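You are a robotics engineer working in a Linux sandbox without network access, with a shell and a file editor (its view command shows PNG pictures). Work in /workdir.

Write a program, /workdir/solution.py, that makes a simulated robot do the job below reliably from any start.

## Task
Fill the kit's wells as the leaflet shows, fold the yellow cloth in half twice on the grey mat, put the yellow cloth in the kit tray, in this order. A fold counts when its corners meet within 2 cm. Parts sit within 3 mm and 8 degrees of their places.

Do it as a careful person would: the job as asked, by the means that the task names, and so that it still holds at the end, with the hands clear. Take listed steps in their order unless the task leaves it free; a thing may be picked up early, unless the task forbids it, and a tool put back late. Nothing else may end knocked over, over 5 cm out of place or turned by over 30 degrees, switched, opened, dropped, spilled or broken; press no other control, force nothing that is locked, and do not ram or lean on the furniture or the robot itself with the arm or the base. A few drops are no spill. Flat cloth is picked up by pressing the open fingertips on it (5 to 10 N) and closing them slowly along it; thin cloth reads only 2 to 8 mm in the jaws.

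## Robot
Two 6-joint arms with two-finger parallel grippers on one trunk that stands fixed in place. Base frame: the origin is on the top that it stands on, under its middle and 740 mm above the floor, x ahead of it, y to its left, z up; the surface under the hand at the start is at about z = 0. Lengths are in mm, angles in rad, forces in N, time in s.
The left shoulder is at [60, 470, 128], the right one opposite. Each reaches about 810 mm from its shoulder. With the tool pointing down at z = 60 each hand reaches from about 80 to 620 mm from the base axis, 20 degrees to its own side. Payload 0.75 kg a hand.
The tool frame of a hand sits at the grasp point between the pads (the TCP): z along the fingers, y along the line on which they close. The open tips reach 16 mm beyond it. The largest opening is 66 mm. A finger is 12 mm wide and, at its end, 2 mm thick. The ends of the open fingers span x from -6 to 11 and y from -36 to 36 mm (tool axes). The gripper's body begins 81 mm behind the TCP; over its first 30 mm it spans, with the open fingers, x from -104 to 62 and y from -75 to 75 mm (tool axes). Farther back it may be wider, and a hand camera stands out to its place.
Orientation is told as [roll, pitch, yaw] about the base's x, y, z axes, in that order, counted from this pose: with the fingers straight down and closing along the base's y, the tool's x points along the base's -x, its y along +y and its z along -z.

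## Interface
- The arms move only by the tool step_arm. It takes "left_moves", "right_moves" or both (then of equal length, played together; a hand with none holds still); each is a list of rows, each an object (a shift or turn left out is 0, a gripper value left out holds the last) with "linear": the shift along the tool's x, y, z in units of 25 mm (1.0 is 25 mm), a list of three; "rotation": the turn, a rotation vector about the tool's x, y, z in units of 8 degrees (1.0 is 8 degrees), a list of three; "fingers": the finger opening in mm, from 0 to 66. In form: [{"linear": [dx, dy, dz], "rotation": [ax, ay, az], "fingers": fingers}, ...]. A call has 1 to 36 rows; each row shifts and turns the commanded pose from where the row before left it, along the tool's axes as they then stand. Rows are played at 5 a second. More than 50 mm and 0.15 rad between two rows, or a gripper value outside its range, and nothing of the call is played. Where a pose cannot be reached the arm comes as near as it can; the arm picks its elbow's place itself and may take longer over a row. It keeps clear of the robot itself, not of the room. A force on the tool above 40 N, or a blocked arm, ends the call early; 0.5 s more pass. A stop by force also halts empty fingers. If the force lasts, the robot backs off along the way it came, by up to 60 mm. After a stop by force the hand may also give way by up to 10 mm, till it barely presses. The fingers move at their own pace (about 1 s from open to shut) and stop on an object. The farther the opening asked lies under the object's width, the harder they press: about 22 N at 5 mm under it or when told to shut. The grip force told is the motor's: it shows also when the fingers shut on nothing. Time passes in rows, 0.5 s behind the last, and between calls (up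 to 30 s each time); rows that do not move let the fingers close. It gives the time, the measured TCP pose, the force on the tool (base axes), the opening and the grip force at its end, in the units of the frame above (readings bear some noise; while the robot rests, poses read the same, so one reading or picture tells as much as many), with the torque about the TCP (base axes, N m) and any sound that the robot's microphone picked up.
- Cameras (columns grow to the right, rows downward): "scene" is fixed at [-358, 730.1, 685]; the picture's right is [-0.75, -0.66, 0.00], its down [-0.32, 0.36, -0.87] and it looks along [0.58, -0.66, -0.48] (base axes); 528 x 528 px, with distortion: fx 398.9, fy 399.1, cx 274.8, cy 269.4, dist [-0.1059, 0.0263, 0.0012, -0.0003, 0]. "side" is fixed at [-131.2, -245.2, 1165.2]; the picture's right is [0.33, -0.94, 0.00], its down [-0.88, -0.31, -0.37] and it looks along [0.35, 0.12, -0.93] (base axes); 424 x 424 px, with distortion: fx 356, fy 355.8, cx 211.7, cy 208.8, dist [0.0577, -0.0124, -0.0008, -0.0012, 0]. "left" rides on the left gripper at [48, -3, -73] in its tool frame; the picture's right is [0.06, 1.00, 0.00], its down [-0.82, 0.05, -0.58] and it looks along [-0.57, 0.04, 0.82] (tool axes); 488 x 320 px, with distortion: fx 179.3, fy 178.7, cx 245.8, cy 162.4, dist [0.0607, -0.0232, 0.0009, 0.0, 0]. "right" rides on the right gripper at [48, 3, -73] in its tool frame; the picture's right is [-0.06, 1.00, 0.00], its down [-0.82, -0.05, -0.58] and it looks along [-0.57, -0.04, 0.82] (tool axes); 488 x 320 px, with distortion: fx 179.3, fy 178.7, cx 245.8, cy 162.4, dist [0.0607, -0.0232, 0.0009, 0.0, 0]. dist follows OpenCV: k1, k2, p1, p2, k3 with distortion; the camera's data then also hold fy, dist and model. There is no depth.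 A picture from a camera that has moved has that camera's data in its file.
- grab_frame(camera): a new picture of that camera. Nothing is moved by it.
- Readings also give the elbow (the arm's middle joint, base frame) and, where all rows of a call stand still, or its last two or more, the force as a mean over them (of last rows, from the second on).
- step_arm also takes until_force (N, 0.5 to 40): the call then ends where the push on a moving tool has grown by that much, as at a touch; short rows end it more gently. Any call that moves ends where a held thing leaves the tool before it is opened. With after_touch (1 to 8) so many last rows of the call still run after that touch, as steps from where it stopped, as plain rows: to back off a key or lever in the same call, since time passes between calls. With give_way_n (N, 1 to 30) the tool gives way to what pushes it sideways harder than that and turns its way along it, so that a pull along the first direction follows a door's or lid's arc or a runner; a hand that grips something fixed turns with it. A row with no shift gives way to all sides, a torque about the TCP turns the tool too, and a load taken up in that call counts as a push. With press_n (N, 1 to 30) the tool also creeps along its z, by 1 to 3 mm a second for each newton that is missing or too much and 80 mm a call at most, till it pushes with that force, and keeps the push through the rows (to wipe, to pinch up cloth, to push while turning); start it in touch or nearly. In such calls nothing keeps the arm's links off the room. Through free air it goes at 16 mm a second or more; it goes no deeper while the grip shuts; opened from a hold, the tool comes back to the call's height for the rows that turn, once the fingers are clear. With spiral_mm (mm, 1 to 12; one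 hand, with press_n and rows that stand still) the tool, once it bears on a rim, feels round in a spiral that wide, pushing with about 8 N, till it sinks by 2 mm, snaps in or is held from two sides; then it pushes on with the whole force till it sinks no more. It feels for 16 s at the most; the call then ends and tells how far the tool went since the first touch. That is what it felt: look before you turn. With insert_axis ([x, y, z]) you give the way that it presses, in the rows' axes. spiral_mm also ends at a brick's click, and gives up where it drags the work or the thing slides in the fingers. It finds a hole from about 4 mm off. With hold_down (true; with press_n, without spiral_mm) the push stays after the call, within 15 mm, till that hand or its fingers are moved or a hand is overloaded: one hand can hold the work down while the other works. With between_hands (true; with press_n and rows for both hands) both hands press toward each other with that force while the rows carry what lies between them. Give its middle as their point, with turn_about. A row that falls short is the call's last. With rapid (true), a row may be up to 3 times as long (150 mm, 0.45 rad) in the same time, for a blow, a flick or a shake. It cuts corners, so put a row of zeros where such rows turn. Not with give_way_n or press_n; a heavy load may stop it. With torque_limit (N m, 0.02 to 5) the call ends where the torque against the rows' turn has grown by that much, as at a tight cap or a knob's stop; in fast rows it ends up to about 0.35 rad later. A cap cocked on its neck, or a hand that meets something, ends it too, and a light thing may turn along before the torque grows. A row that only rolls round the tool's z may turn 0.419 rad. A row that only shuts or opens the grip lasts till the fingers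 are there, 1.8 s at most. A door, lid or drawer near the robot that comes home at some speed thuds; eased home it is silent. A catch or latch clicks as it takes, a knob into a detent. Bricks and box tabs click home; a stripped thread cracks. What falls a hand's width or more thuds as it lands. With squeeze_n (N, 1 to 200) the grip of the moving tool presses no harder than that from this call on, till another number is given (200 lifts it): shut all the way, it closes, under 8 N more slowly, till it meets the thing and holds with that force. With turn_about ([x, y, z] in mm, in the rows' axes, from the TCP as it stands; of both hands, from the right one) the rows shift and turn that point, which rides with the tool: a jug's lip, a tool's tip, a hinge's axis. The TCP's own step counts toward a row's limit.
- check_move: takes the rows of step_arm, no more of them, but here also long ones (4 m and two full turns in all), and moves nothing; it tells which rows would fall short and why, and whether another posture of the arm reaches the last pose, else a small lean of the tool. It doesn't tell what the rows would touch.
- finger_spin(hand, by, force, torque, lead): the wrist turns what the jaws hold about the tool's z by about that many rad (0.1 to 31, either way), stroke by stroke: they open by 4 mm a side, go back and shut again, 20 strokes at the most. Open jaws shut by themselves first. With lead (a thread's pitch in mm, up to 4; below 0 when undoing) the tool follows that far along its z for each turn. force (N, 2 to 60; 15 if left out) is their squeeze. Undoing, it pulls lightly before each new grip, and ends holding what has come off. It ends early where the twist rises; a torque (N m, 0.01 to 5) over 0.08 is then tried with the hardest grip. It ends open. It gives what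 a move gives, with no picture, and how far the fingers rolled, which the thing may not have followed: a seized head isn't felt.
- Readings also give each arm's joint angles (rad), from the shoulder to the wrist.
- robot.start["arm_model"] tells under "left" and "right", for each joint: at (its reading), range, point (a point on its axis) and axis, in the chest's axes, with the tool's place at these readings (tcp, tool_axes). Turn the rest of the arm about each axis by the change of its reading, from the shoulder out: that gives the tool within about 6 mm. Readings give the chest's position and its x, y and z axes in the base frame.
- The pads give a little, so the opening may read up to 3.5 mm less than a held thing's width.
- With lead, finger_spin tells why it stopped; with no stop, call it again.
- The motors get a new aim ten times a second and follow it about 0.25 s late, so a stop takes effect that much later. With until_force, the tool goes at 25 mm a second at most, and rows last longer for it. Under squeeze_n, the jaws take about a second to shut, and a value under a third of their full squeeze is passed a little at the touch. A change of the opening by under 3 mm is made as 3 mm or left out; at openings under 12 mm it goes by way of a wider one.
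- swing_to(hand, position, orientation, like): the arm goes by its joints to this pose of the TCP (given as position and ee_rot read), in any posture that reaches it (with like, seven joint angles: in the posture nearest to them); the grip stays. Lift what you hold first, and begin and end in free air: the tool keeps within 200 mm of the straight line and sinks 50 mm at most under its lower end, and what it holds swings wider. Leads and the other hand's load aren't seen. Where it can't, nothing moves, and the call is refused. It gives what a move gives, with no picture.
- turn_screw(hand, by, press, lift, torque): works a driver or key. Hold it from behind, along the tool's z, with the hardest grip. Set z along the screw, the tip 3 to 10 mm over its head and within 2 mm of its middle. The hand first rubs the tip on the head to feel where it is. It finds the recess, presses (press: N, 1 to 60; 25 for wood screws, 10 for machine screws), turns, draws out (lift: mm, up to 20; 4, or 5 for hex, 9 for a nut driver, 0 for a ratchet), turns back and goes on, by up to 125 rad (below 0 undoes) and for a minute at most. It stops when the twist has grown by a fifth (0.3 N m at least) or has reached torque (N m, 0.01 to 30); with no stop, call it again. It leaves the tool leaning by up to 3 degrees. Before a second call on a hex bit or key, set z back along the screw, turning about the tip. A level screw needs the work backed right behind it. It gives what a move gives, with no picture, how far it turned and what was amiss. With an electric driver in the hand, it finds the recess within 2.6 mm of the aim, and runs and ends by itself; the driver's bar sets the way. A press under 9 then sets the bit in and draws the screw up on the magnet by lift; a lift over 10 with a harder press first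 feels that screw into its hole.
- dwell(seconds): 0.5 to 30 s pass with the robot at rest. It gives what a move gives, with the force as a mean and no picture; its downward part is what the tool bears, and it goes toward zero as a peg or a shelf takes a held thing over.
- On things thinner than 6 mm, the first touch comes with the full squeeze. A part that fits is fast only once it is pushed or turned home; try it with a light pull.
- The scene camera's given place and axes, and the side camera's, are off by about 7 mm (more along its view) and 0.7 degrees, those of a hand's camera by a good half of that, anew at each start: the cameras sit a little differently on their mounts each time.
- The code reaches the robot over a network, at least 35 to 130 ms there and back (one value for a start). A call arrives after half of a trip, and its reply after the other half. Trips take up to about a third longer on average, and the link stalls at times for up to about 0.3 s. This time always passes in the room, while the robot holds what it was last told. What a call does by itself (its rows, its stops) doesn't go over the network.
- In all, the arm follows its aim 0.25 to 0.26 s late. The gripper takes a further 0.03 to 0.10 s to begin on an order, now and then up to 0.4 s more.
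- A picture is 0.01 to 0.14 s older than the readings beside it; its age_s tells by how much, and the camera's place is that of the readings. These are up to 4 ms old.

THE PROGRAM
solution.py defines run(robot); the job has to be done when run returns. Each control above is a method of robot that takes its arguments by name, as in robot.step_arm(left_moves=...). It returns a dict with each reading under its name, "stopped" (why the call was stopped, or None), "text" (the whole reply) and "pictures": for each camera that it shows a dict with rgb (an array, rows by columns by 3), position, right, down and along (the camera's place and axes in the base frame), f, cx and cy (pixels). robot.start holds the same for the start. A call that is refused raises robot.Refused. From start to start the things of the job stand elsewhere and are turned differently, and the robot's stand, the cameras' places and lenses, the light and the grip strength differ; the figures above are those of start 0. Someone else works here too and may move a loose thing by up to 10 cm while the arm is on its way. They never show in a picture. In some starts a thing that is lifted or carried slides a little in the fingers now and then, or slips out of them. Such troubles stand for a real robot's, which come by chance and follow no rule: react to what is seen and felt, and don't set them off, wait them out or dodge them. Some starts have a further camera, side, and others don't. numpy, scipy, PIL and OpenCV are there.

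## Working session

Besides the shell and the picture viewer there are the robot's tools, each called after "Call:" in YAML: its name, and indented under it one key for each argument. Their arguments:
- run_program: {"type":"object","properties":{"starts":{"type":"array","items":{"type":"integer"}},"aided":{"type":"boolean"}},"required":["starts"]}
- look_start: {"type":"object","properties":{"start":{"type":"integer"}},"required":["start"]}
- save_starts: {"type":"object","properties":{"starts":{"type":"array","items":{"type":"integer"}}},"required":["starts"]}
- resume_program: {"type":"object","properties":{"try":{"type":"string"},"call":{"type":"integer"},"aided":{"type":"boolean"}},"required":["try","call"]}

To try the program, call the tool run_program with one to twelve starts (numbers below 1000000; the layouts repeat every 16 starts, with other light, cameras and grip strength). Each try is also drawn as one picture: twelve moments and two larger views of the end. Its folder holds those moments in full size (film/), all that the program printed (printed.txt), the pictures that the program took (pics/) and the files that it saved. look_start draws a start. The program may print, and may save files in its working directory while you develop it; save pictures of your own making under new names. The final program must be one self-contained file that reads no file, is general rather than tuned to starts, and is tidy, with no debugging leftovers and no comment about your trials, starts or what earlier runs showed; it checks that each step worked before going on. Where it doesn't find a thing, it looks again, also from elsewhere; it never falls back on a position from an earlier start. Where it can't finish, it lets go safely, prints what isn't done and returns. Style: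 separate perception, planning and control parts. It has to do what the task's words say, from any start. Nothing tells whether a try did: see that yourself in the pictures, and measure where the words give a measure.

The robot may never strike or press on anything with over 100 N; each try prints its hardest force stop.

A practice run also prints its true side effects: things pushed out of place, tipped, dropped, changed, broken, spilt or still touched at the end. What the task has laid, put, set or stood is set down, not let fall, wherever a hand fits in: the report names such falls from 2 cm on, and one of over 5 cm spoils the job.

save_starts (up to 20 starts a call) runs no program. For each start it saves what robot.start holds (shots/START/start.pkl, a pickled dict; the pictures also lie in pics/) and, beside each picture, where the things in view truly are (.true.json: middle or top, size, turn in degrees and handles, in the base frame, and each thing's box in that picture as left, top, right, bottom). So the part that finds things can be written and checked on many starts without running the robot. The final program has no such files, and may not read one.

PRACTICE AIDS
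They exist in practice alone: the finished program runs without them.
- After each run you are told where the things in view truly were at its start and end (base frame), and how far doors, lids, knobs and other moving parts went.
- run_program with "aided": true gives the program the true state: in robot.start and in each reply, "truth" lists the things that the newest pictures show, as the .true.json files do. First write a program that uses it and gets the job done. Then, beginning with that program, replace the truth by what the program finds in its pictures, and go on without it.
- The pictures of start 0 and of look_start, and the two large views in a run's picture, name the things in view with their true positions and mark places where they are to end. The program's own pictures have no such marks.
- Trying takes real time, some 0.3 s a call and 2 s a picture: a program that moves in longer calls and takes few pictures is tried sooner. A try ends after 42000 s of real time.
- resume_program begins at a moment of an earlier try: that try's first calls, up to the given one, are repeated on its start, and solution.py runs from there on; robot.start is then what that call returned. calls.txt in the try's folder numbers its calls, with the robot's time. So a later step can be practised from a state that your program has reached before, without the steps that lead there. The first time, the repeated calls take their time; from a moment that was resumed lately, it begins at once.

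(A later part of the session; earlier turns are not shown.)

```bash
cd /workdir; cat src/50_paths.py
```

```text
# ======================================================================================
# Planning: paths
# ======================================================================================

def between(arm, start, end):
    """A function that gives the poses on the straight way from start (0) to end (1), and the turn on it.

    The tool spins about its own axis the way round that the wrist allows.
    """
    swing = np.cross(start.R[:, 2], end.R[:, 2])
    swing = unit(swing) * np.arctan2(norm(swing), start.R[:, 2] @ end.R[:, 2])
    spin = rotation_vector((rotation(swing) @ start.R).T @ end.R)[2]
    first, last = arm.joints(start), arm.joints(end)
    allowed = (last[5] - first[5]) - (last[0] - first[0])
    spin += 2 * np.pi * np.round((allowed - spin) / (2 * np.pi))

    def pose(share):
        return Pose(start.p + share * (end.p - start.p), rotation(share * swing) @ start.R @ rotation(share * spin * Z))
    return pose, np.hypot(norm(swing), spin)


def nearest_on_path(poses, point):
    """The pose on the lines through these poses that lies nearest to a point."""
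    options = []
    for start, end in zip(poses, poses[1:]):
        line = end.p - start.p
        share = np.clip((point - start.p) @ line / max(line @ line, 1e-9), 0, 1)
        options.append(Pose(start.p + share * line, start.R @ rotation(share * rotation_vector(start.R.T @ end.R))))
    return min(options, key=lambda pose: norm(pose.p - point))


def joint_paths(arms, routes, speed):
    """Joint angles for each row of routes that are passed together, leg by leg, easing in and out."""
    count = max(len(route) for route in routes.values())
    routes = {name: route + route[-1:] * (count - len(route)) for name, route in routes.items()}
    legs, rows = [], []
    for index in range(count - 1):
        ways = {name: between(arms[name], *route[index:index + 2]) for name, route in routes.items()}
        length = max(norm(route[index + 1].p - route[index].p) for route in routes.values())
        legs.append({name: way[0] for name, way in ways.items()})
        rows.append(max(length / min(speed / 5, 42), max(way[1] for way in ways.values()) / 0.12, 1e-6))
    ends = np.r_[0, np.cumsum(rows)]
    pace = np.ones(int(np.ceil(ends[-1])) + (ends[-1] > 1))
    pace[[0, -1]] = 0.5
    paths = {name: [] for name in routes}
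    for time in np.cumsum(pace) / pace.sum() * ends[-1]:
        index = min(np.searchsorted(ends, time) - 1, count - 2)
        for name, path in paths.items():
            path.append(arms[name].joints(legs[index][name]((time - ends[index]) / rows[index])))
    return paths


# ======================================================================================
# Planning: keeping clear of things
# ======================================================================================

# The robot's own mast and arm feet: x, y, radius and height.
ROBOT_FOOTPRINTS = [(0, 0, 51, 42), (0, 0, 45, 120), (-18, 0, 38, 600), (60, 470, 108, 18), (60, -470, 108, 18),
                    (60, 470, 80, 200), (60, -470, 80, 200)]


def round_things(scene, points, margin, without):
    """Upright cylinders, as x, y, radius and height, that make up the robot and the parts within a margin of the points."""
    discs = list(ROBOT_FOOTPRINTS)
    for part, pose in scene.parts.items():
        if part not in without:
            lean = norm(pose.R[:2, 2])
            for z in np.linspace(part.height, 0, 9):
                radius = max(part.radius_at(z - 8 * (z > 8)), 5)
                discs.append((*pose(z * Z)[:2], radius, pose(z * Z)[2] + lean * radius))
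    discs = np.array(discs, float)
    outside = np.maximum(points.min(0)[:2] - discs[:, :2], discs[:, :2] - points.max(0)[:2]).max(1)
    return discs[(outside < discs[:, 2] + margin) & (points[:, 2].min() < discs[:, 3] + margin)]


def needed_lift(scene, points, margin, without=()):
    """How far each set of points has to rise to keep a margin from all on the table."""
    flat = points.reshape(-1, 3)
    top = np.full(len(flat), -float(margin))
    if scene.tray not in without:
        on_tray = (abs(scene.tray.inverse()(flat)[:, :2]) < TRAY_RIM[:2] + margin).all(1)
        top[on_tray] = TRAY_RIM[2]
    x, y, _ = abs(scene.leaflet.inverse()(flat)).T - (margin + 4)
    top = np.maximum(top, np.where((y < LEAFLET_HALF[1]) & (x < LEAFLET_HALF[0]), LEAFLET_HEIGHT * (1 - np.maximum(x, 0) / LEAFLET_HALF[0]), -margin))
    for x, y, radius, height in round_things(scene, flat, margin, without):
        near = (flat[:, 0] - x) ** 2 + (flat[:, 1] - y) ** 2 < (radius + margin) ** 2
        top[near] = np.maximum(top[near], height)
    return np.maximum(top + margin - flat[:, 2], 0).reshape(points.shape[:-1]).max(-1)


def room_for(scene, points, without=(), most=16.0):
    """The margin, from 0 to most, that each set of points keeps from all on the table; 0 too if it dips into the table."""
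    flat = points.reshape(-1, 3)
    z = flat[:, 2]
    room = np.where(z < 0, 0, most)
    if scene.tray not in without:
        x, y, _ = local = scene.tray.inverse()(flat).T
        in_bay = np.min([TRAY_INSIDE[0] + x, FOAM_FRONT - x, TRAY_INSIDE[1] - abs(y)], 0) * (z > TRAY_FLOOR)
        room = np.minimum(room, np.maximum((abs(local.T) - TRAY_RIM).max(1), in_bay))
    x, y, _ = abs(scene.leaflet.inverse()(flat)).T - 4
    slope = LEAFLET_HEIGHT / LEAFLET_HALF[0]
    room = np.minimum(room, np.max([y - LEAFLET_HALF[1], z - LEAFLET_HEIGHT, (z - LEAFLET_HEIGHT + slope * x) / np.hypot(1, slope)], 0))
    for x, y, radius, height in round_things(scene, flat, most, without):
        room = np.minimum(room, np.maximum(np.hypot(flat[:, 0] - x, flat[:, 1] - y) - radius, z - height))
    return np.maximum(room, 0).reshape(points.shape[:-1]).min(-1)


def room_beside(other, surfaces, most=16.0):
    """The same for the margin of each of an arm's surfaces from the other arm's, both as they are and as the robot takes them."""
    distances = [cKDTree(other[kind]).query(surfaces[..., kind, :, :], distance_upper_bound=most + 15)[0].min(-1) for kind in (0, 1)]
    return np.clip(np.min(distances, 0) - 14, 0, most)


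def route_over(arm, scene, start, end, body, margin, without=(), via=None):
    """Poses from above start to above end, as low as the points of body, in the tool frame, can pass."""
    way, turn = between(arm, start, end)
    shares = np.linspace(0, 1, 3 + int(max(norm(end.p - start.p), 100 * turn) / 15))
    bend = np.zeros(3) if via is None else via
    poses = [way(share).shifted(np.sin(np.pi * share) * bend) for share in shares]
    lifts = needed_lift(scene, np.array([pose(body) for pose in poses]), margin, without)
    heights = np.array([pose.p[2] for pose in poses]) + lifts
    apart = np.maximum(abs(np.arange(len(poses))[:, None] - np.arange(len(poses))) - 2, 0)
    heights = (heights - 18 * apart).max(1)
    return [Pose(at_height(pose.p, z), pose.R) for pose, z in zip(poses, heights)]


def lowest_route(arm, scene, start, end, body, margin, without=()):
    """Of the straight route and some bent ones within reach, the one that stays lowest."""
    aside = unit(np.cross(end.p - start.p, Z))
    routes = [route_over(arm, scene, start, end, body, margin, without, bend * aside) for bend in (0, 25, -25, 50, -50, 85, -85)]

    def cost(route):
        points = np.array([pose.p for pose in route])
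        beyond_reach = min(arm.margin(arm.joints(pose)) for pose in route) < 0
        return 1e3 * beyond_reach + points[:, 2].max() + points[:, 2].mean() + 0.1 * norm(np.diff(points, axis=0)).sum()
    return min(routes, key=cost)


def swing_rows(arm, postures):
    """Joint angles for each row of a swing that takes the joints evenly from each posture to the next."""
    rows = []
    for start, end in zip(postures, postures[1:]):
        poses = [arm.read_pose(q) for q in np.linspace(start, end, 13)]
        steps = [first.inverse() * second for first, second in zip(poses, poses[1:])]
        count = 12 * max(max(norm(step.p) / 42, norm(rotation_vector(step.R)) / 0.12) for step in steps)
        rows += list(np.linspace(start, end, int(count) + 2)[1:])
    return rows


def free_swing(arm, scene, start, end, body, other):
    """The rows of a swing from one posture to another, by way of higher and drawn-back poses if room needs that."""
    def retreat(q, rise, back, ahead):
        pose = arm.true_pose(q)
        return arm.within_reach(arm.joints(pose.shifted(rise * Z + ahead * X + back * unit((arm.shoulder - pose.p) * [1, 1, 0]))))

    def room(rows):
        surfaces = np.array([arm.surfaces(q, body) for q in rows])
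        return np.min([room_for(scene, surfaces[:, 0]), room_beside(other, surfaces), surfaces[:, 0, :, 2].min(1) - 30], 0).min()

    enough, best = min(room([start, end]), 14) - 1, (-np.inf, None)
    for first, last in sorted(itertools.product([(0, 0, 0), (70, 0, 0), (70, 90, 0), (160, 0, 0), (160, 160, 0), (60, 40, 120)], repeat=2), key=np.sum):
        rows = swing_rows(arm, [start] + [retreat(q, *way) for q, way in ((start, first), (end, last)) if any(way)] + [end])
        best = max(best, (room(rows), rows), key=lambda option: option[0])
        if best[0] >= enough:
            break
    if best[0] < min(enough, 3):
        raise Hindered("there is no clear way for a hand")
    return best[1]


# ======================================================================================
# Planning: grasps
# ======================================================================================

IMPOSSIBLE = -500
YAWS = np.arange(-180, 180, 15) * DEG
# How far the hand may be pitched against a part's axis: if the part stands, if it has fallen, and if it is only to be laid elsewhere.
STANDING_PITCHES = np.array([0, -12, 12, -25, -38, -50]) * DEG
FALLEN_PITCHES = np.r_[STANDING_PITCHES, np.array([25, 35, 42, 49, -57]) * DEG]
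CROSSWISE_PITCHES = np.array([95, 80, 110, 65, 125, -95, -80, -110, -65]) * DEG


@dataclass
class Transfer:
    """How to move a part: its pose, turned about its axis to face the hand, the hand's in that frame, the opening, and where it goes."""
    part: Part
    origin: Pose
    grip: Pose
    gap: float
    goal: Pose


def open_gap(part):
    return min(2 * part.radius_at(part.grip_height) + 20, FULL_GAP)


def release_gap(part):
    return max(2 * part.radius_at(part.grip_height), 2 * part.radii[-1]) + 9


def merits(arm, scene, poses, gap, without):
    """How good each tool pose is, by its room and by the arm's ease there and above it; very low if impossible."""
    points = np.array([pose(hand_points(gap)) for pose in poses])
    room = np.minimum(room_for(scene, points, without), points[..., 2].min(1))
    joints = np.array([arm.joints(pose) for pose in poses])
    ease = np.array([min(arm.margin(q), arm.margin(arm.joints(pose.shifted(70 * Z)))) for q, pose in zip(joints, poses)])
    return room + 12 * np.minimum(ease, 0.35) - 1e3 * ((room < 2) | (ease < 0.03)), joints


def best_transfer(arm, scene, part, goals, pitches, without):
    """The best way to take a part to one of some poses, with narrower open fingers if room needs that; None if there is none."""
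    origins, best = [scene.parts[part] * placed(0, 0, yaw) for yaw in YAWS], (IMPOSSIBLE, None)
    for pitch in pitches:
        grip = tool_pose(part.grip_height * Z, 0, pitch) * Pose(-PAD)
        placing, to_joints = merits(arm, scene, [goal * grip for goal in goals], release_gap(part), without)
        for narrower in (0, 11):
            picking, from_joints = merits(arm, scene, [origin * grip for origin in origins], open_gap(part) - narrower, [part])
            merit = (picking[:, None] + placing - 2 * abs(from_joints[:, 5:] - to_joints[:, 5]) - 0.5 * abs(to_joints[:, 5])
                     - 10 * abs(pitch - pitches[0]) - 3 * narrower)
            pick, place = np.unravel_index(merit.argmax(), merit.shape)
            if merit[pick, place] > best[0]:
                best = merit[pick, place], Transfer(part, origins[pick], grip, open_gap(part) - narrower, goals[place])
    return best[1]


def handy_places(arm, scene, part, tilt):
    """Poses in which a part has room and is within easy reach, tilted toward the arm so that the hand can stand it up."""
    grip = tool_pose(part.grip_height * Z, 0, -0.6 * tilt) * Pose(-PAD)
    places = [scene.let_down(part, placed(x, y, bearing(arm.shoulder - [x, y, 0]) + turn, tilt))
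              for x, y, turn in grid(range(300, 480, 35), range(-490, -100, 35), np.array([-40, 0, 40]) * DEG if tilt else [0])]
    points = np.array([place(part.hull) for place in places])
    grasping = np.max([merits(arm, scene, [place * placed(0, 0, yaw) * grip for place in places], open_gap(part), [part])[0] for yaw in YAWS[::6]], 0)
    merit = grasping + room_for(scene, points + Z, [part], 60) / 2 - 0.02 * norm(points.mean(1) - scene.parts[part].p)
    return [places[index] * placed(0, 0, yaw) for index in np.argsort(-merit)[:8] for yaw in YAWS]


def plan_seating(arm, scene, part):
    """The best way to take a standing part into its well; None if there is none."""
    seats = [scene.tray * part.well * placed(0, 0, yaw) for yaw in YAWS]
    return None if scene.parts[part].leans else best_transfer(arm, scene, part, seats, STANDING_PITCHES, [part, scene.tray])


def plan_righting(arm, scene, part):
    """The best way to stand a part on a free place, else to lay it so that this can be done next, else to take its neighbour away."""
    pose, loose = scene.parts[part], set(scene.parts) - {part, *scene.seated}
    options = [(part, 0, FALLEN_PITCHES), (part, max(pose.tilt, 90 * DEG), np.r_[CROSSWISE_PITCHES, FALLEN_PITCHES])]
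    options += [(other, 0, STANDING_PITCHES) for other in sorted(loose, key=lambda other: norm(scene.parts[other].p - pose(part.grip_height * Z)))[:1]]
    for moved, tilt, pitches in options:
        transfer = best_transfer(arm, scene, moved, handy_places(arm, scene, moved, tilt), pitches, [moved])
        if transfer:
            return transfer
    raise Unfinished(f"the hand can't get at the {part.name}")


# Spots from which views take in all the table that the right hand works on.
SEARCH_SPOTS = np.array([(380, -380, 0), (320, -60, 0), (150, -220, 0), (260, 120, 0), (330, -540, 0), (520, -330, 0)], float)


def lookouts(arm, spot, close):
    """Tool poses from which the hand's camera sees a spot of the table from different sides, more and lower ones if close."""
    outward, chosen = bearing(spot - arm.shoulder), []
    height, turns = (165, (-90, 0, 90)) if close else (215, (-35, 35))
    for turn in np.array(turns) * DEG:
        options = [tool_pose(at_height(spot - back * heading(outward + turn * share), height), outward + turn * share, pitch * DEG)
                   for back, pitch, share in ((30, 5, 1), (-40, 18, 1), (-110, 32, 1), (90, -10, 1), (160, -25, 0.6), (260, -35, 0.3))]
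        chosen += [pose for pose in options if arm.margin(arm.joints(pose)) > 0.08 and norm((pose.p - arm.shoulder)[:2]) > 200][:1]
    return chosen
```

```bash
cd /workdir; cat src/82_kit.py; cat src/80_job.py
```

```text
# ======================================================================================
# The job: filling the wells
# ======================================================================================

class Kit(Worker):
    """Puts the parts into their wells with the right hand."""

    def __init__(self, driver, scene):
        super().__init__(driver, scene, "right")

    def fill(self):
        self.driver.move({"left": PARKS["left"]})
        for part in PARTS:
            if part not in self.scene.parts:
                self.find(part, [])
        for part in PARTS:
            self.put_in(part)
            self.scene.seated.append(part)
        self.travel(PARKS["right"], FULL_GAP)

    def put_in(self, part):
        """Takes a part into its well; if it is lost on the way it is looked for, and stood up if it has fallen."""
        for _ in range(10):
            seating = plan_seating(self.hand.arm, self.scene, part)
            transfer = seating or plan_righting(self.hand.arm, self.scene, part)
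            hold = self.pick(transfer)
            if hold and seating:
                origin = self.scene.parts[part]
                try:
                    return self.insert(part, hold, self.scene.tray.inverse() * seating.goal)
                except Hindered as reason:
                    LOG("HINDERED", part.name, reason, self.hand.gap)
                    if self.hand.holds:
                        self.set_down(part, hold, origin)
            elif hold:
                self.set_down(transfer.part, hold, transfer.goal)
            self.find(transfer.part, [at_height(self.scene.parts.pop(transfer.part).p, 0)])
            if self.scene.is_seated(part):
                return
        raise Unfinished(f"the {part.name} doesn't go into its well")

    def find(self, part, likely):
        """Looks for a part at the likely spots, then all over the table, and once more from close by if it has fallen."""
        self.load = np.zeros((0, 3))
        self.move(Pose(at_height(self.hand.goal.p, max(self.hand.goal.p[2], 140)), self.hand.goal.R), speed=120)
        views = []
        for spots in filter(len, (likely, SEARCH_SPOTS[:2], SEARCH_SPOTS[2:])):
            views += self.look_round(spots)
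            pose = search_lost_part(views, part, self.scene)
            if pose and pose.leans:
                views += self.look_round([at_height(pose(part.mark_middle), 0)], close=True)
                pose = search_lost_part(views, part, self.scene)
            LOG("again", part.name, pose and (pose.p, round(pose.tilt / DEG), round(bearing(pose.R[:, 2]) / DEG)))
            if pose:
                self.scene.parts[part] = pose
                return self.check_tray()
        raise Unfinished(f"the {part.name} isn't found anywhere")

    def check_tray(self):
        """Looks whether the tray is where it was, and else finds it anew."""
        self.travel(PARKS["right"], FULL_GAP)
        views, known = [self.driver.look("right")], self.scene.tray
        tray = fit_tray([without_parts(views[0], self.scene)], known)
        if tray and norm(tray.p - known.p) < 4:
            return
        self.driver.swing(self.scene, "left", PARKS["left"], FULL_GAP)
        for spots in ([known.p], SEARCH_SPOTS[:3], SEARCH_SPOTS[3:]):
            views += self.look_round(spots)
            guess = find_tray(views)
            tray = fit_tray(sorted(views, key=lambda view: norm(view.pose.p - guess.p))[:3], guess, spread=15)
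            if tray:
                self.scene.set_tray(tray)
                return self.travel(PARKS["right"], FULL_GAP)
        raise Unfinished("the tray can't be found")

    def aim_at(self, part, grip):
        """Looks at the part, and gives the tool's pose for a grip on it where it is now; None if it is gone."""
        known = self.scene.parts[part]
        pose = fit_resting_part([self.driver.look("right")], part, known) or (known if known.leans else None)
        if pose is None:
            return None
        LOG("aim", part.name, pose.p - known.p, rotation_vector(pose.R @ known.R.T) / DEG)
        self.scene.parts[part] = pose
        return pose * grip

    def pick(self, transfer):
        """Grasps a part; gives its pose in the tool frame, or None."""
        part = transfer.part
        self.scene.parts[part] = transfer.origin
        self.travel((transfer.origin * transfer.grip).shifted((part.height - part.grip_height + 20) * Z), transfer.gap)
        grasp = self.aim_at(part, transfer.grip)
        if grasp is None:
            return None
        self.driver.settle({"right": grasp.shifted((self.hand.goal.p[2] - grasp.p[2]) * Z)}, tolerance=2.5)
        if self.move(grasp, speed=70):
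            return None
        grasp = self.aim_at(part, transfer.grip)
        if grasp is None:
            return None
        self.driver.settle({"right": grasp}, tolerance=1.1)
        hold = self.hand.pose.inverse() * self.scene.parts[part]
        self.driver.grip({"right": 0})
        LOG("gripped", self.hand.gap, hold(part.grip_height * Z))
        if abs(self.hand.gap + 3 - 2 * part.radius_at(part.grip_height)) > 9:
            self.driver.grip({"right": transfer.gap})
            return None
        return hold.shifted(-hold(part.grip_height * Z)[1] * Y)

    def set_down(self, part, hold, place):
        """Sets the held part down in a place, feeling for the table since it may have slid in the fingers."""
        grasp, slide = place * hold.inverse(), (part.height - part.grip_height) * Z
        self.load = hold(np.r_[part.hull, part.hull - slide])
        self.move(self.hand.goal.shifted(40 * Z), speed=60)
        for _ in range(2):
            if self.hand.holds and not self.travel(grasp.shifted(slide), without=[part]):
                break
        for _ in range(2):
            if self.hand.holds:
                self.move(grasp.shifted(-2 * Z), speed=22, until_force=6)
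        self.scene.parts[part] = self.hand.pose * hold
        self.driver.grip({"right": open_gap(part)})

    def insert(self, part, hold, seat):
        """Carries the held part to its seat, given in the tray's frame, and lets go there."""
        scene, hand = self.scene, self.hand
        above = seat.shifted((FOAM_TOP + 13 - TRAY_FLOOR) * Z)
        lookout = above.shifted(-66 * X * (part.mark == "black"))
        self.load = hold(part.rings(np.linspace(0, part.height, 6)))
        route = lowest_route(hand.arm, scene, hand.goal.shifted(8 * Z), scene.tray * above * hold.inverse(),
                             np.r_[hand_points(hand.gap), self.load], 10, [part])
        stopped = self.move(route[0], speed=60) or self.move(route[1:] + [scene.tray * lookout * hold.inverse()], speed=130)
        for _ in range(8):
            scene.parts[part] = hand.pose * hold
            if stopped not in (None, OUT_OF_REACH) or not hand.holds:
                raise Hindered("the part has slipped or met something")
            hold = self.line_up(part, hold, above)
            self.lower(scene.tray * seat * hold.inverse())
            foot = (scene.tray * seat).inverse()((hand.pose * hold).p)
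            LOG("down", foot, hand.force, hand.gap)
            if foot[2] < 11:
                return self.release(part, scene.tray * seat)
            stopped = self.move([scene.tray * pose * hold.inverse() for pose in (above, lookout)], speed=40)
        raise Hindered("the part jams")

    def line_up(self, part, hold, above):
        """Measures the held part and the tray, and sets the part's foot over its well; gives how it is held."""
        view = self.driver.look("right")
        seen = fit_held_part(view, part, self.hand.pose, hold)
        if seen is None:
            raise Hindered("the part isn't seen in the fingers")
        LOG("held", seen.p - hold.p, rotation_vector(seen.R @ hold.R.T) / DEG, self.hand.gap)
        self.scene.parts[part] = self.hand.pose * seen
        tray = fit_tray([without_parts(view, self.scene)], self.scene.tray)
        if tray is None:
            raise Hindered("the tray isn't where it was")
        self.scene.set_tray(tray)
        goal = tray * above * seen.inverse()
        if norm(goal.p - self.hand.pose.p) > 4:
            self.move(goal, speed=70)
        self.driver.settle({"right": goal}, seen.p, 1.2, 2)
        LOG("lined", self.hand.pose(seen.p) - goal(seen.p))
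        return seen

    def lower(self, seated):
        """Lowers the held part into its well, in steps that are each aimed anew till it is at the rim."""
        rim = FOAM_TOP - TRAY_FLOOR
        for height in (rim + 8, rim + 4):
            self.hand.accept()
            self.move(seated.shifted(height * Z), speed=20)
        self.hand.accept()
        self.move([seated.shifted((rim + 1) * Z), seated.shifted(-6 * Z)], speed=22, until_force=5)

    def release(self, part, seat):
        """Lets go of a part in its well, and looks whether it stands there."""
        self.driver.grip({"right": release_gap(part)})
        self.load = np.zeros((0, 3))
        self.scene.parts[part] = seat
        self.move(self.hand.goal.shifted((part.height - part.grip_height + 22) * Z), speed=100)
        if not (is_seen_at([self.driver.look("right")], part, seat) or is_seen_at(self.look_round([at_height(seat.p, 0)]), part, seat)):
            raise Hindered("the part isn't seen in its well")


# ======================================================================================
# The job: getting to know the table
# ======================================================================================

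# Poses from which the hands look the table over, high above all on it: x, y, z, yaw and pitch in degrees.
SURVEY = [{"left": (270, 300, 300, -30, 10), "right": (230, -270, 300, 0, 15)},
          {"left": (340, 330, 240, 10, 20), "right": (330, -400, 250, -10, 20)},
          {"left": (290, 260, 190, -50, -10), "right": (330, -330, 200, 55, 10)},
          {"left": (240, 230, 260, -90, 5), "right": (230, -290, 165, 90, 5)},
          {"left": (250, 240, 170, -150, 10), "right": (250, -170, 165, 115, 15)},
          {"left": (290, 200, 190, -115, -15), "right": (270, -100, 230, 60, 10)},
          {"left": (280, 70, 170, -95, -10), "right": (230, -230, 165, 30, 15)},
          {"left": (170, 70, 200, -60, -5), "right": (190, -300, 190, -15, -15)}]


def look_over(driver, rise):
    """Takes both hands through the survey's poses, raised by rise; gives their views and sets their cameras' mounts by them."""
    for name, arm in driver.arms.items():
        arm.errors = np.zeros_like(arm.errors)
        driver.synchronise(name)
    driver.move({name: Pose(at_height(hand.pose.p - 30 * X, max(hand.pose.p[2], 280)), hand.pose.R) for name, hand in driver.hands.items()},
                gaps=dict.fromkeys(driver.hands, FULL_GAP))
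    views, mounts = [], {name: [] for name in driver.hands}
    for stop in SURVEY:
        driver.move({name: tool_pose(spot[:3] + rise * Z, spot[3] * DEG, spot[4] * DEG) for name, spot in stop.items()}, rest=1)
        for name in stop:
            views.append(driver.look(name))
            mounts[name].append(driver.hands[name].read.inverse() * views[-1].read_pose)
    for name, arm in driver.arms.items():
        arm.mount = Pose(np.mean([m.p for m in mounts[name]], 0), Rotation.from_matrix([m.R for m in mounts[name]]).mean().as_matrix())
    for view in views:
        arm = driver.arms[view.hand]
        view.joints = arm.read_joints(view.read_pose * arm.mount.inverse())
    return views


def survey(driver):
    """Finds the things on the table and calibrates the arms on them; gives the scene and a rough outline of the cloth."""
    for rise in (0, 25, 50):
        views = look_over(driver, rise)
        scene = calibrate(driver.arms, views)
        if scene:
            found = {part: search_part(views, part, scene) for part in PARTS}
            LOG("parts", [pose and pose.p for pose in found.values()])
            scene.parts = {part: pose for part, pose in found.items() if pose}
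            return scene, Outline(views, scene, scene.mat.p, 500, 4)
    raise Unfinished("the mat and the tray can't be made out")
```

```bash
cd /workdir; cat src/84_cloth.py; cat src/65_grips.py
```

```text
# ======================================================================================
# The job: the cloth
# ======================================================================================

class Cloth:
    """Opens and folds the cloth and lays it in the tray, judging from its outline after each move what has to come next."""

    FORM_AFTER = {"pull": SHEET, "spread away": SHEET, "spread near": SHEET, "first fold": STRIP, "peel": STRIP, "second fold": PACKET}
    MOST_MOVES, MOVES_TO_REDO = 60, 9

    def __init__(self, driver, scene, outline):
        self.driver, self.scene, self.outline = driver, scene, outline
        self.grips, self.planner = Grips(driver, scene), ClothPlanner(driver.arms, scene)
        self.form, self.spoilt, self.tried, self.made, self.left_at = SHEET, False, [], [], []
        self.moves_left = self.MOST_MOVES
        self.look(outline.centre)

    @property
    def is_neat(self):
        """Whether the cloth looks as it should in its form; less is asked once half of the moves are used up."""
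        return self.outline.has_form(self.form, np.clip((self.MOST_MOVES / 2 - self.moves_left) / 4, 0, 4))

    def fold_twice(self):
        self.work_till(lambda: self.form == PACKET and not self.spoilt)

    def stow(self):
        """Lays the packet in the tray, and tells whether its folds have held."""
        self.work_till(lambda: self.spoilt or self.outline.lies_in_bay(self.scene.tray))
        if not (self.spoilt or self.is_neat):
            raise Unfinished("the cloth lies in the tray, but its corners may not meet")
        return not self.spoilt

    def work_till(self, is_done):
        failures, shifted = 0, False
        while self.moves_left:
            self.moves_left -= 1
            options = self.planner.next_moves(self.outline, self.form, self.spoilt, self.tried, self.made, self.left_at)
            moves = list(itertools.islice(options, failures + 1))
            if not moves:
                if self.spoilt or self.form == SHEET:
                    raise Unfinished("the hands can't get at the cloth")
                self.spoilt = True
                continue
            move, spot = moves[-1], self.outline.centre
            LOG("MOVE", move.kind, round(merit_of(move.sweeps)), {n: (s.poses[0](TIP), np.round(s.poses[0].R[:, 2] * 100), np.round(s.poses[-1].R[:, 2] * 100)) for n, s in move.sweeps.items()})
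            try:
                self.grips.approach(move.sweeps)
                shifted = not shifted and any(self.outline.has_moved(self.driver.look(name)) for name in move.sweeps)
                if not shifted:
                    self.make(move)
                    failures, spot = 0, move.middle
            except Hindered as reason:
                LOG("HINDERED", reason)
                failures += 1
            self.look(spot)
            self.spoilt = self.form != SHEET and self.moves_left >= self.MOVES_TO_REDO and (self.spoilt or not self.is_neat)
            if is_done():
                return
        raise Unfinished("the cloth doesn't come to lie as it should")

    def make(self, move):
        self.tried.append(move.kind)
        try:
            self.grips.drag(move) if move.is_drag else self.grips.lay(move)
        except Hindered:
            self.grips.give_up(move.sweeps)
            raise
        self.form = self.FORM_AFTER.get(move.kind, self.form)
        self.made = [move.kind] if self.spoilt else self.made + [move.kind]
        self.left_at = [move.sweeps[name].poses[-1](TIP) for name in sorted(move.sweeps)]

    def look(self, spot):
        """Finds the cloth's outline round a spot; looks on where it goes out of sight, and elsewhere if it isn't there."""
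        views, elsewhere, unsure = [], list(SEARCH_SPOTS), 0
        while unsure < 3:
            name = "right" if spot[1] < -100 else "left"
            self.grips.park(OTHER[name])
            for pose in cloth_lookouts(self.driver.arms[name], spot, {SHEET: 150, STRIP: 90}.get(self.form, 70)):
                with contextlib.suppress(Hindered):
                    self.driver.swing(self.scene, name, pose, FULL_GAP)
                views.append(self.driver.look(name))
            self.outline = Outline(views, self.scene, spot, 400, 2)
            if self.outline.area < 0.05 * CLOTH_SIDE ** 2:
                if not elsewhere:
                    raise Unfinished("the cloth can't be found")
                spot, views = elsewhere.pop(), []
            elif self.outline.sure.mean() > 0.97:
                break
            else:
                spot, unsure = self.outline.points[~self.outline.sure].mean(0), unsure + 1
        LOOKED(self, len(views))


# ======================================================================================
# The job as a whole
# ======================================================================================

STEPS = ["fill the wells", "fold the cloth twice", "put the folded cloth in the tray"]


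def run(robot):
    driver, done = Driver(robot), 0
    try:
        scene, outline = survey(driver)
        kit = Kit(driver, scene)
        kit.fill()
        done = 1
        cloth = Cloth(driver, scene, outline)
        while done < len(STEPS):
            cloth.fold_twice()
            done = 2
            kit.check_tray()
            done = 3 if cloth.stow() else 1
        print("Done: the wells are filled, and the cloth is folded twice and lies in the tray.")
    except Exception as reason:
        LOG(__import__("traceback").format_exc())
        print(f"Not done: {', '.join(STEPS[done:])}.  Reason: {reason}.")
        with contextlib.suppress(robot.Refused):
            driver.retire()


class Grips:
    """The hands as they drag, pinch, carry and release the cloth."""

    def __init__(self, driver, scene):
        self.driver, self.scene, self.hands = driver, scene, driver.hands

    def park(self, name):
        """Takes a hand out of the other's way; that one gives way first if it has to."""
        try:
            if norm(self.hands[name].goal.p - PARKS[name].p) > 30:
                self.driver.swing(self.scene, name, PARKS[name], FULL_GAP)
        except Hindered:
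            for each in (OTHER[name], name):
                self.driver.swing(self.scene, each, PARKS[each], FULL_GAP)

    def approach(self, sweeps):
        """Brings the hands above their first stops."""
        if "right" not in sweeps:
            self.park("right")
        elif norm((self.hands["left"].goal.p - sweeps["right"].poses[0].p)[:2]) < 300:
            self.park("left")
        for name in sorted(sweeps, reverse=True):
            self.driver.swing(self.scene, name, sweeps[name].poses[0].shifted(HOVER * Z), sweeps[name].gap)

    def hover(self, sweeps, height):
        goals = {name: sweep.poses[0].shifted(height * Z) for name, sweep in sweeps.items()}
        if any(norm(self.hands[name].goal.p - goal.p) > 1 for name, goal in goals.items()) and self.driver.move(goals, speed=120):
            raise Hindered("a hand met something")

    def set_down(self, sweeps, tolerance, force):
        """Presses the fingertips on the cloth with a force; with none, they just stand at their height."""
        above = {name: sweep.poses[0].shifted(12 * Z) for name, sweep in sweeps.items()}
        self.hover(sweeps, 32)
        for name in sweeps:
            self.hands[name].accept()
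        if self.driver.move(above, speed=50):
            raise Hindered("a hand met something")
        self.driver.settle(above, tolerance=tolerance, tries=4, upright=0 if force else 1)
        self.driver.move({name: sweep.poses[0] for name, sweep in sweeps.items()}, speed=25)
        LOG("touch", *[f"{name[0]} {(sweep.poses[0].inverse()(self.hands[name].pose(TIP)) - TIP) * [1, -sweep.side, -1]}" for name, sweep in sweeps.items()])
        if force:
            self.driver.press(sweeps, force)
        else:
            self.driver.settle({name: sweep.poses[0] for name, sweep in sweeps.items()}, tolerance=1.6, upright=1.6)
            LOG("stands", *[f"{name[0]} {self.hands[name].pose(TIP) - sweep.poses[0](TIP)}" for name, sweep in sweeps.items()])

    def drag(self, move):
        """Draws the cloth along under the fingertips."""
        self.set_down(move.sweeps, 3.0, move.force)
        self.driver.move({name: sweep.poses[1] for name, sweep in move.sweeps.items()}, speed=60)
        self.driver.relax()
        self.lift(move.sweeps)

    def lay(self, move):
        """Grasps the cloth, takes it through the stops and lets go."""
        if move.kind == "second fold":
            self.pinch_in_turn(move.sweeps, move.force)
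        elif move.kind == "stow":
            self.clasp(move.sweeps, move.force)
        elif move.force:
            self.pinch(move.sweeps, move.force)
        else:
            self.skim(move.sweeps, np.inf if move.kind == "peel" else 3.55)
        SNAP(move.kind + " pinch")
        self.carry(move.sweeps, slice(1, move.summit + 1))
        SNAP(move.kind + " hang")
        self.carry(move.sweeps, slice(move.summit + 1, None))
        self.driver.settle({name: sweep.poses[-1] for name, sweep in move.sweeps.items()}, tolerance=1.5, tries=2, upright=1)
        SNAP(move.kind + " land")
        self.let_go(move.sweeps, PACKET_DRAW if move.kind == "second fold" else DRAW_OFF)
        SNAP(move.kind + " left")

    def pinch(self, sweeps, force):
        """Presses the open fingertips on the cloth and shuts them along it."""
        self.set_down(sweeps, 1.0, force)
        self.driver.shut_slowly(sweeps)
        self.check_hold(sweeps)

    def skim(self, sweeps, thickest):
        """Shuts the fingers a little lower each time till they have a good hold, which so is on the top layer alone."""
        self.set_down(sweeps, 1.0, 0)
        names = list(sweeps)
        while names:
            self.driver.shut_slowly(names)
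            LOG("skim", *[f"{name[0]} z {self.hands[name].pose(hand_points(8))[:, 2].min():.1f} gap {self.hands[name].gap}" for name in names])
            names = [name for name in names if self.hands[name].gap < 1.75 and self.hands[name].goal(TIP)[2] > -2.5]
            if names:
                self.driver.grip({name: sweeps[name].gap for name in names})
                self.driver.move({name: self.hands[name].goal.shifted(-Z) for name in names}, speed=20)
        self.check_hold(sweeps)
        if max(self.hands[name].gap for name in sweeps) > thickest:
            raise Hindered("a hand has caught more than the top layer")

    def pinch_in_turn(self, sweeps, force):
        """Pinches the closed edge and draws it on, so that the table's drag arches both layers up to the open edge, and shuts on them there."""
        right, left = sweeps["right"], sweeps["left"]
        self.hover(sweeps, 45)
        self.pinch({"right": right}, force)
        raised = right.poses[0].shifted(ARCH_TOP * Z)
        self.driver.move({"right": [raised, right.poses[1]], "left": [self.hands["left"].goal, left.poses[1].shifted(40 * Z)]}, 40, {"left": ARCH_GAP})
        SNAP("tent")
        self.driver.move({"left": left.poses[1]}, speed=50)
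        self.driver.settle({"left": left.poses[1]}, tolerance=1.5, tries=2, upright=1)
        SNAP("tent down")
        self.driver.shut_slowly(["left"])
        self.check_hold(sweeps)

    def clasp(self, sweeps, force):
        """Slides the outer finger along the table under a fold that lies before the inner one, and shuts on it."""
        self.set_down(sweeps, 1.2, 0)
        self.driver.press(sweeps, force, thickness=0)
        SNAP("clasp down")
        self.driver.slide_fingers({name: sweep.side for name, sweep in sweeps.items()}, 0)
        self.driver.await_shut(sweeps)
        self.check_hold(sweeps)

    def check_hold(self, names):
        self.driver.relax()
        LOG("pinched", *[f"{name[0]} {round(self.hands[name].force[2])}N gap {self.hands[name].gap}" for name in names])
        if min(self.hands[name].gap for name in names) < 0.7:
            raise Hindered("a hand has missed the cloth")

    def carry(self, sweeps, stops):
        """Takes the hands through some of their stops together, to the end even if the cloth slips from one."""
        routes = {name: sweep.poses[stops] for name, sweep in sweeps.items()}
        for _ in range(4):
            if not self.driver.move(routes, speed=105):
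                return
            passed = min(np.argmin([norm(pose.p - self.hands[name].pose.p) for pose in route]) for name, route in routes.items())
            routes = {name: route[passed:] for name, route in routes.items()}

    def let_go(self, sweeps, draw):
        """Opens the hands a little and draws them on by some way, so that the pinched ridge leans or falls over as a fold."""
        self.driver.grip({name: self.hands[name].gap + RELEASE_GAP for name in sweeps})
        self.driver.move({name: self.hands[name].goal.shifted(3 * Z - draw * sweep.side * unit(sweep.poses[-1].R[:, 1] * [1, 1, 0]))
                          for name, sweep in sweeps.items()}, speed=60)
        self.lift(sweeps)

    def give_up(self, sweeps):
        """Smooths out what the hands have pinched, and leaves them clear of it."""
        self.driver.relax()
        holding = [name for name in sweeps if self.hands[name].holds]
        if holding:
            self.driver.slide_fingers(dict.fromkeys(holding, 0), max(sweep.gap for sweep in sweeps.values()) + 4)
        self.lift(sweeps)

    def lift(self, names):
        self.driver.move({name: self.hands[name].goal.shifted(70 * Z) for name in names}, speed=80)
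```

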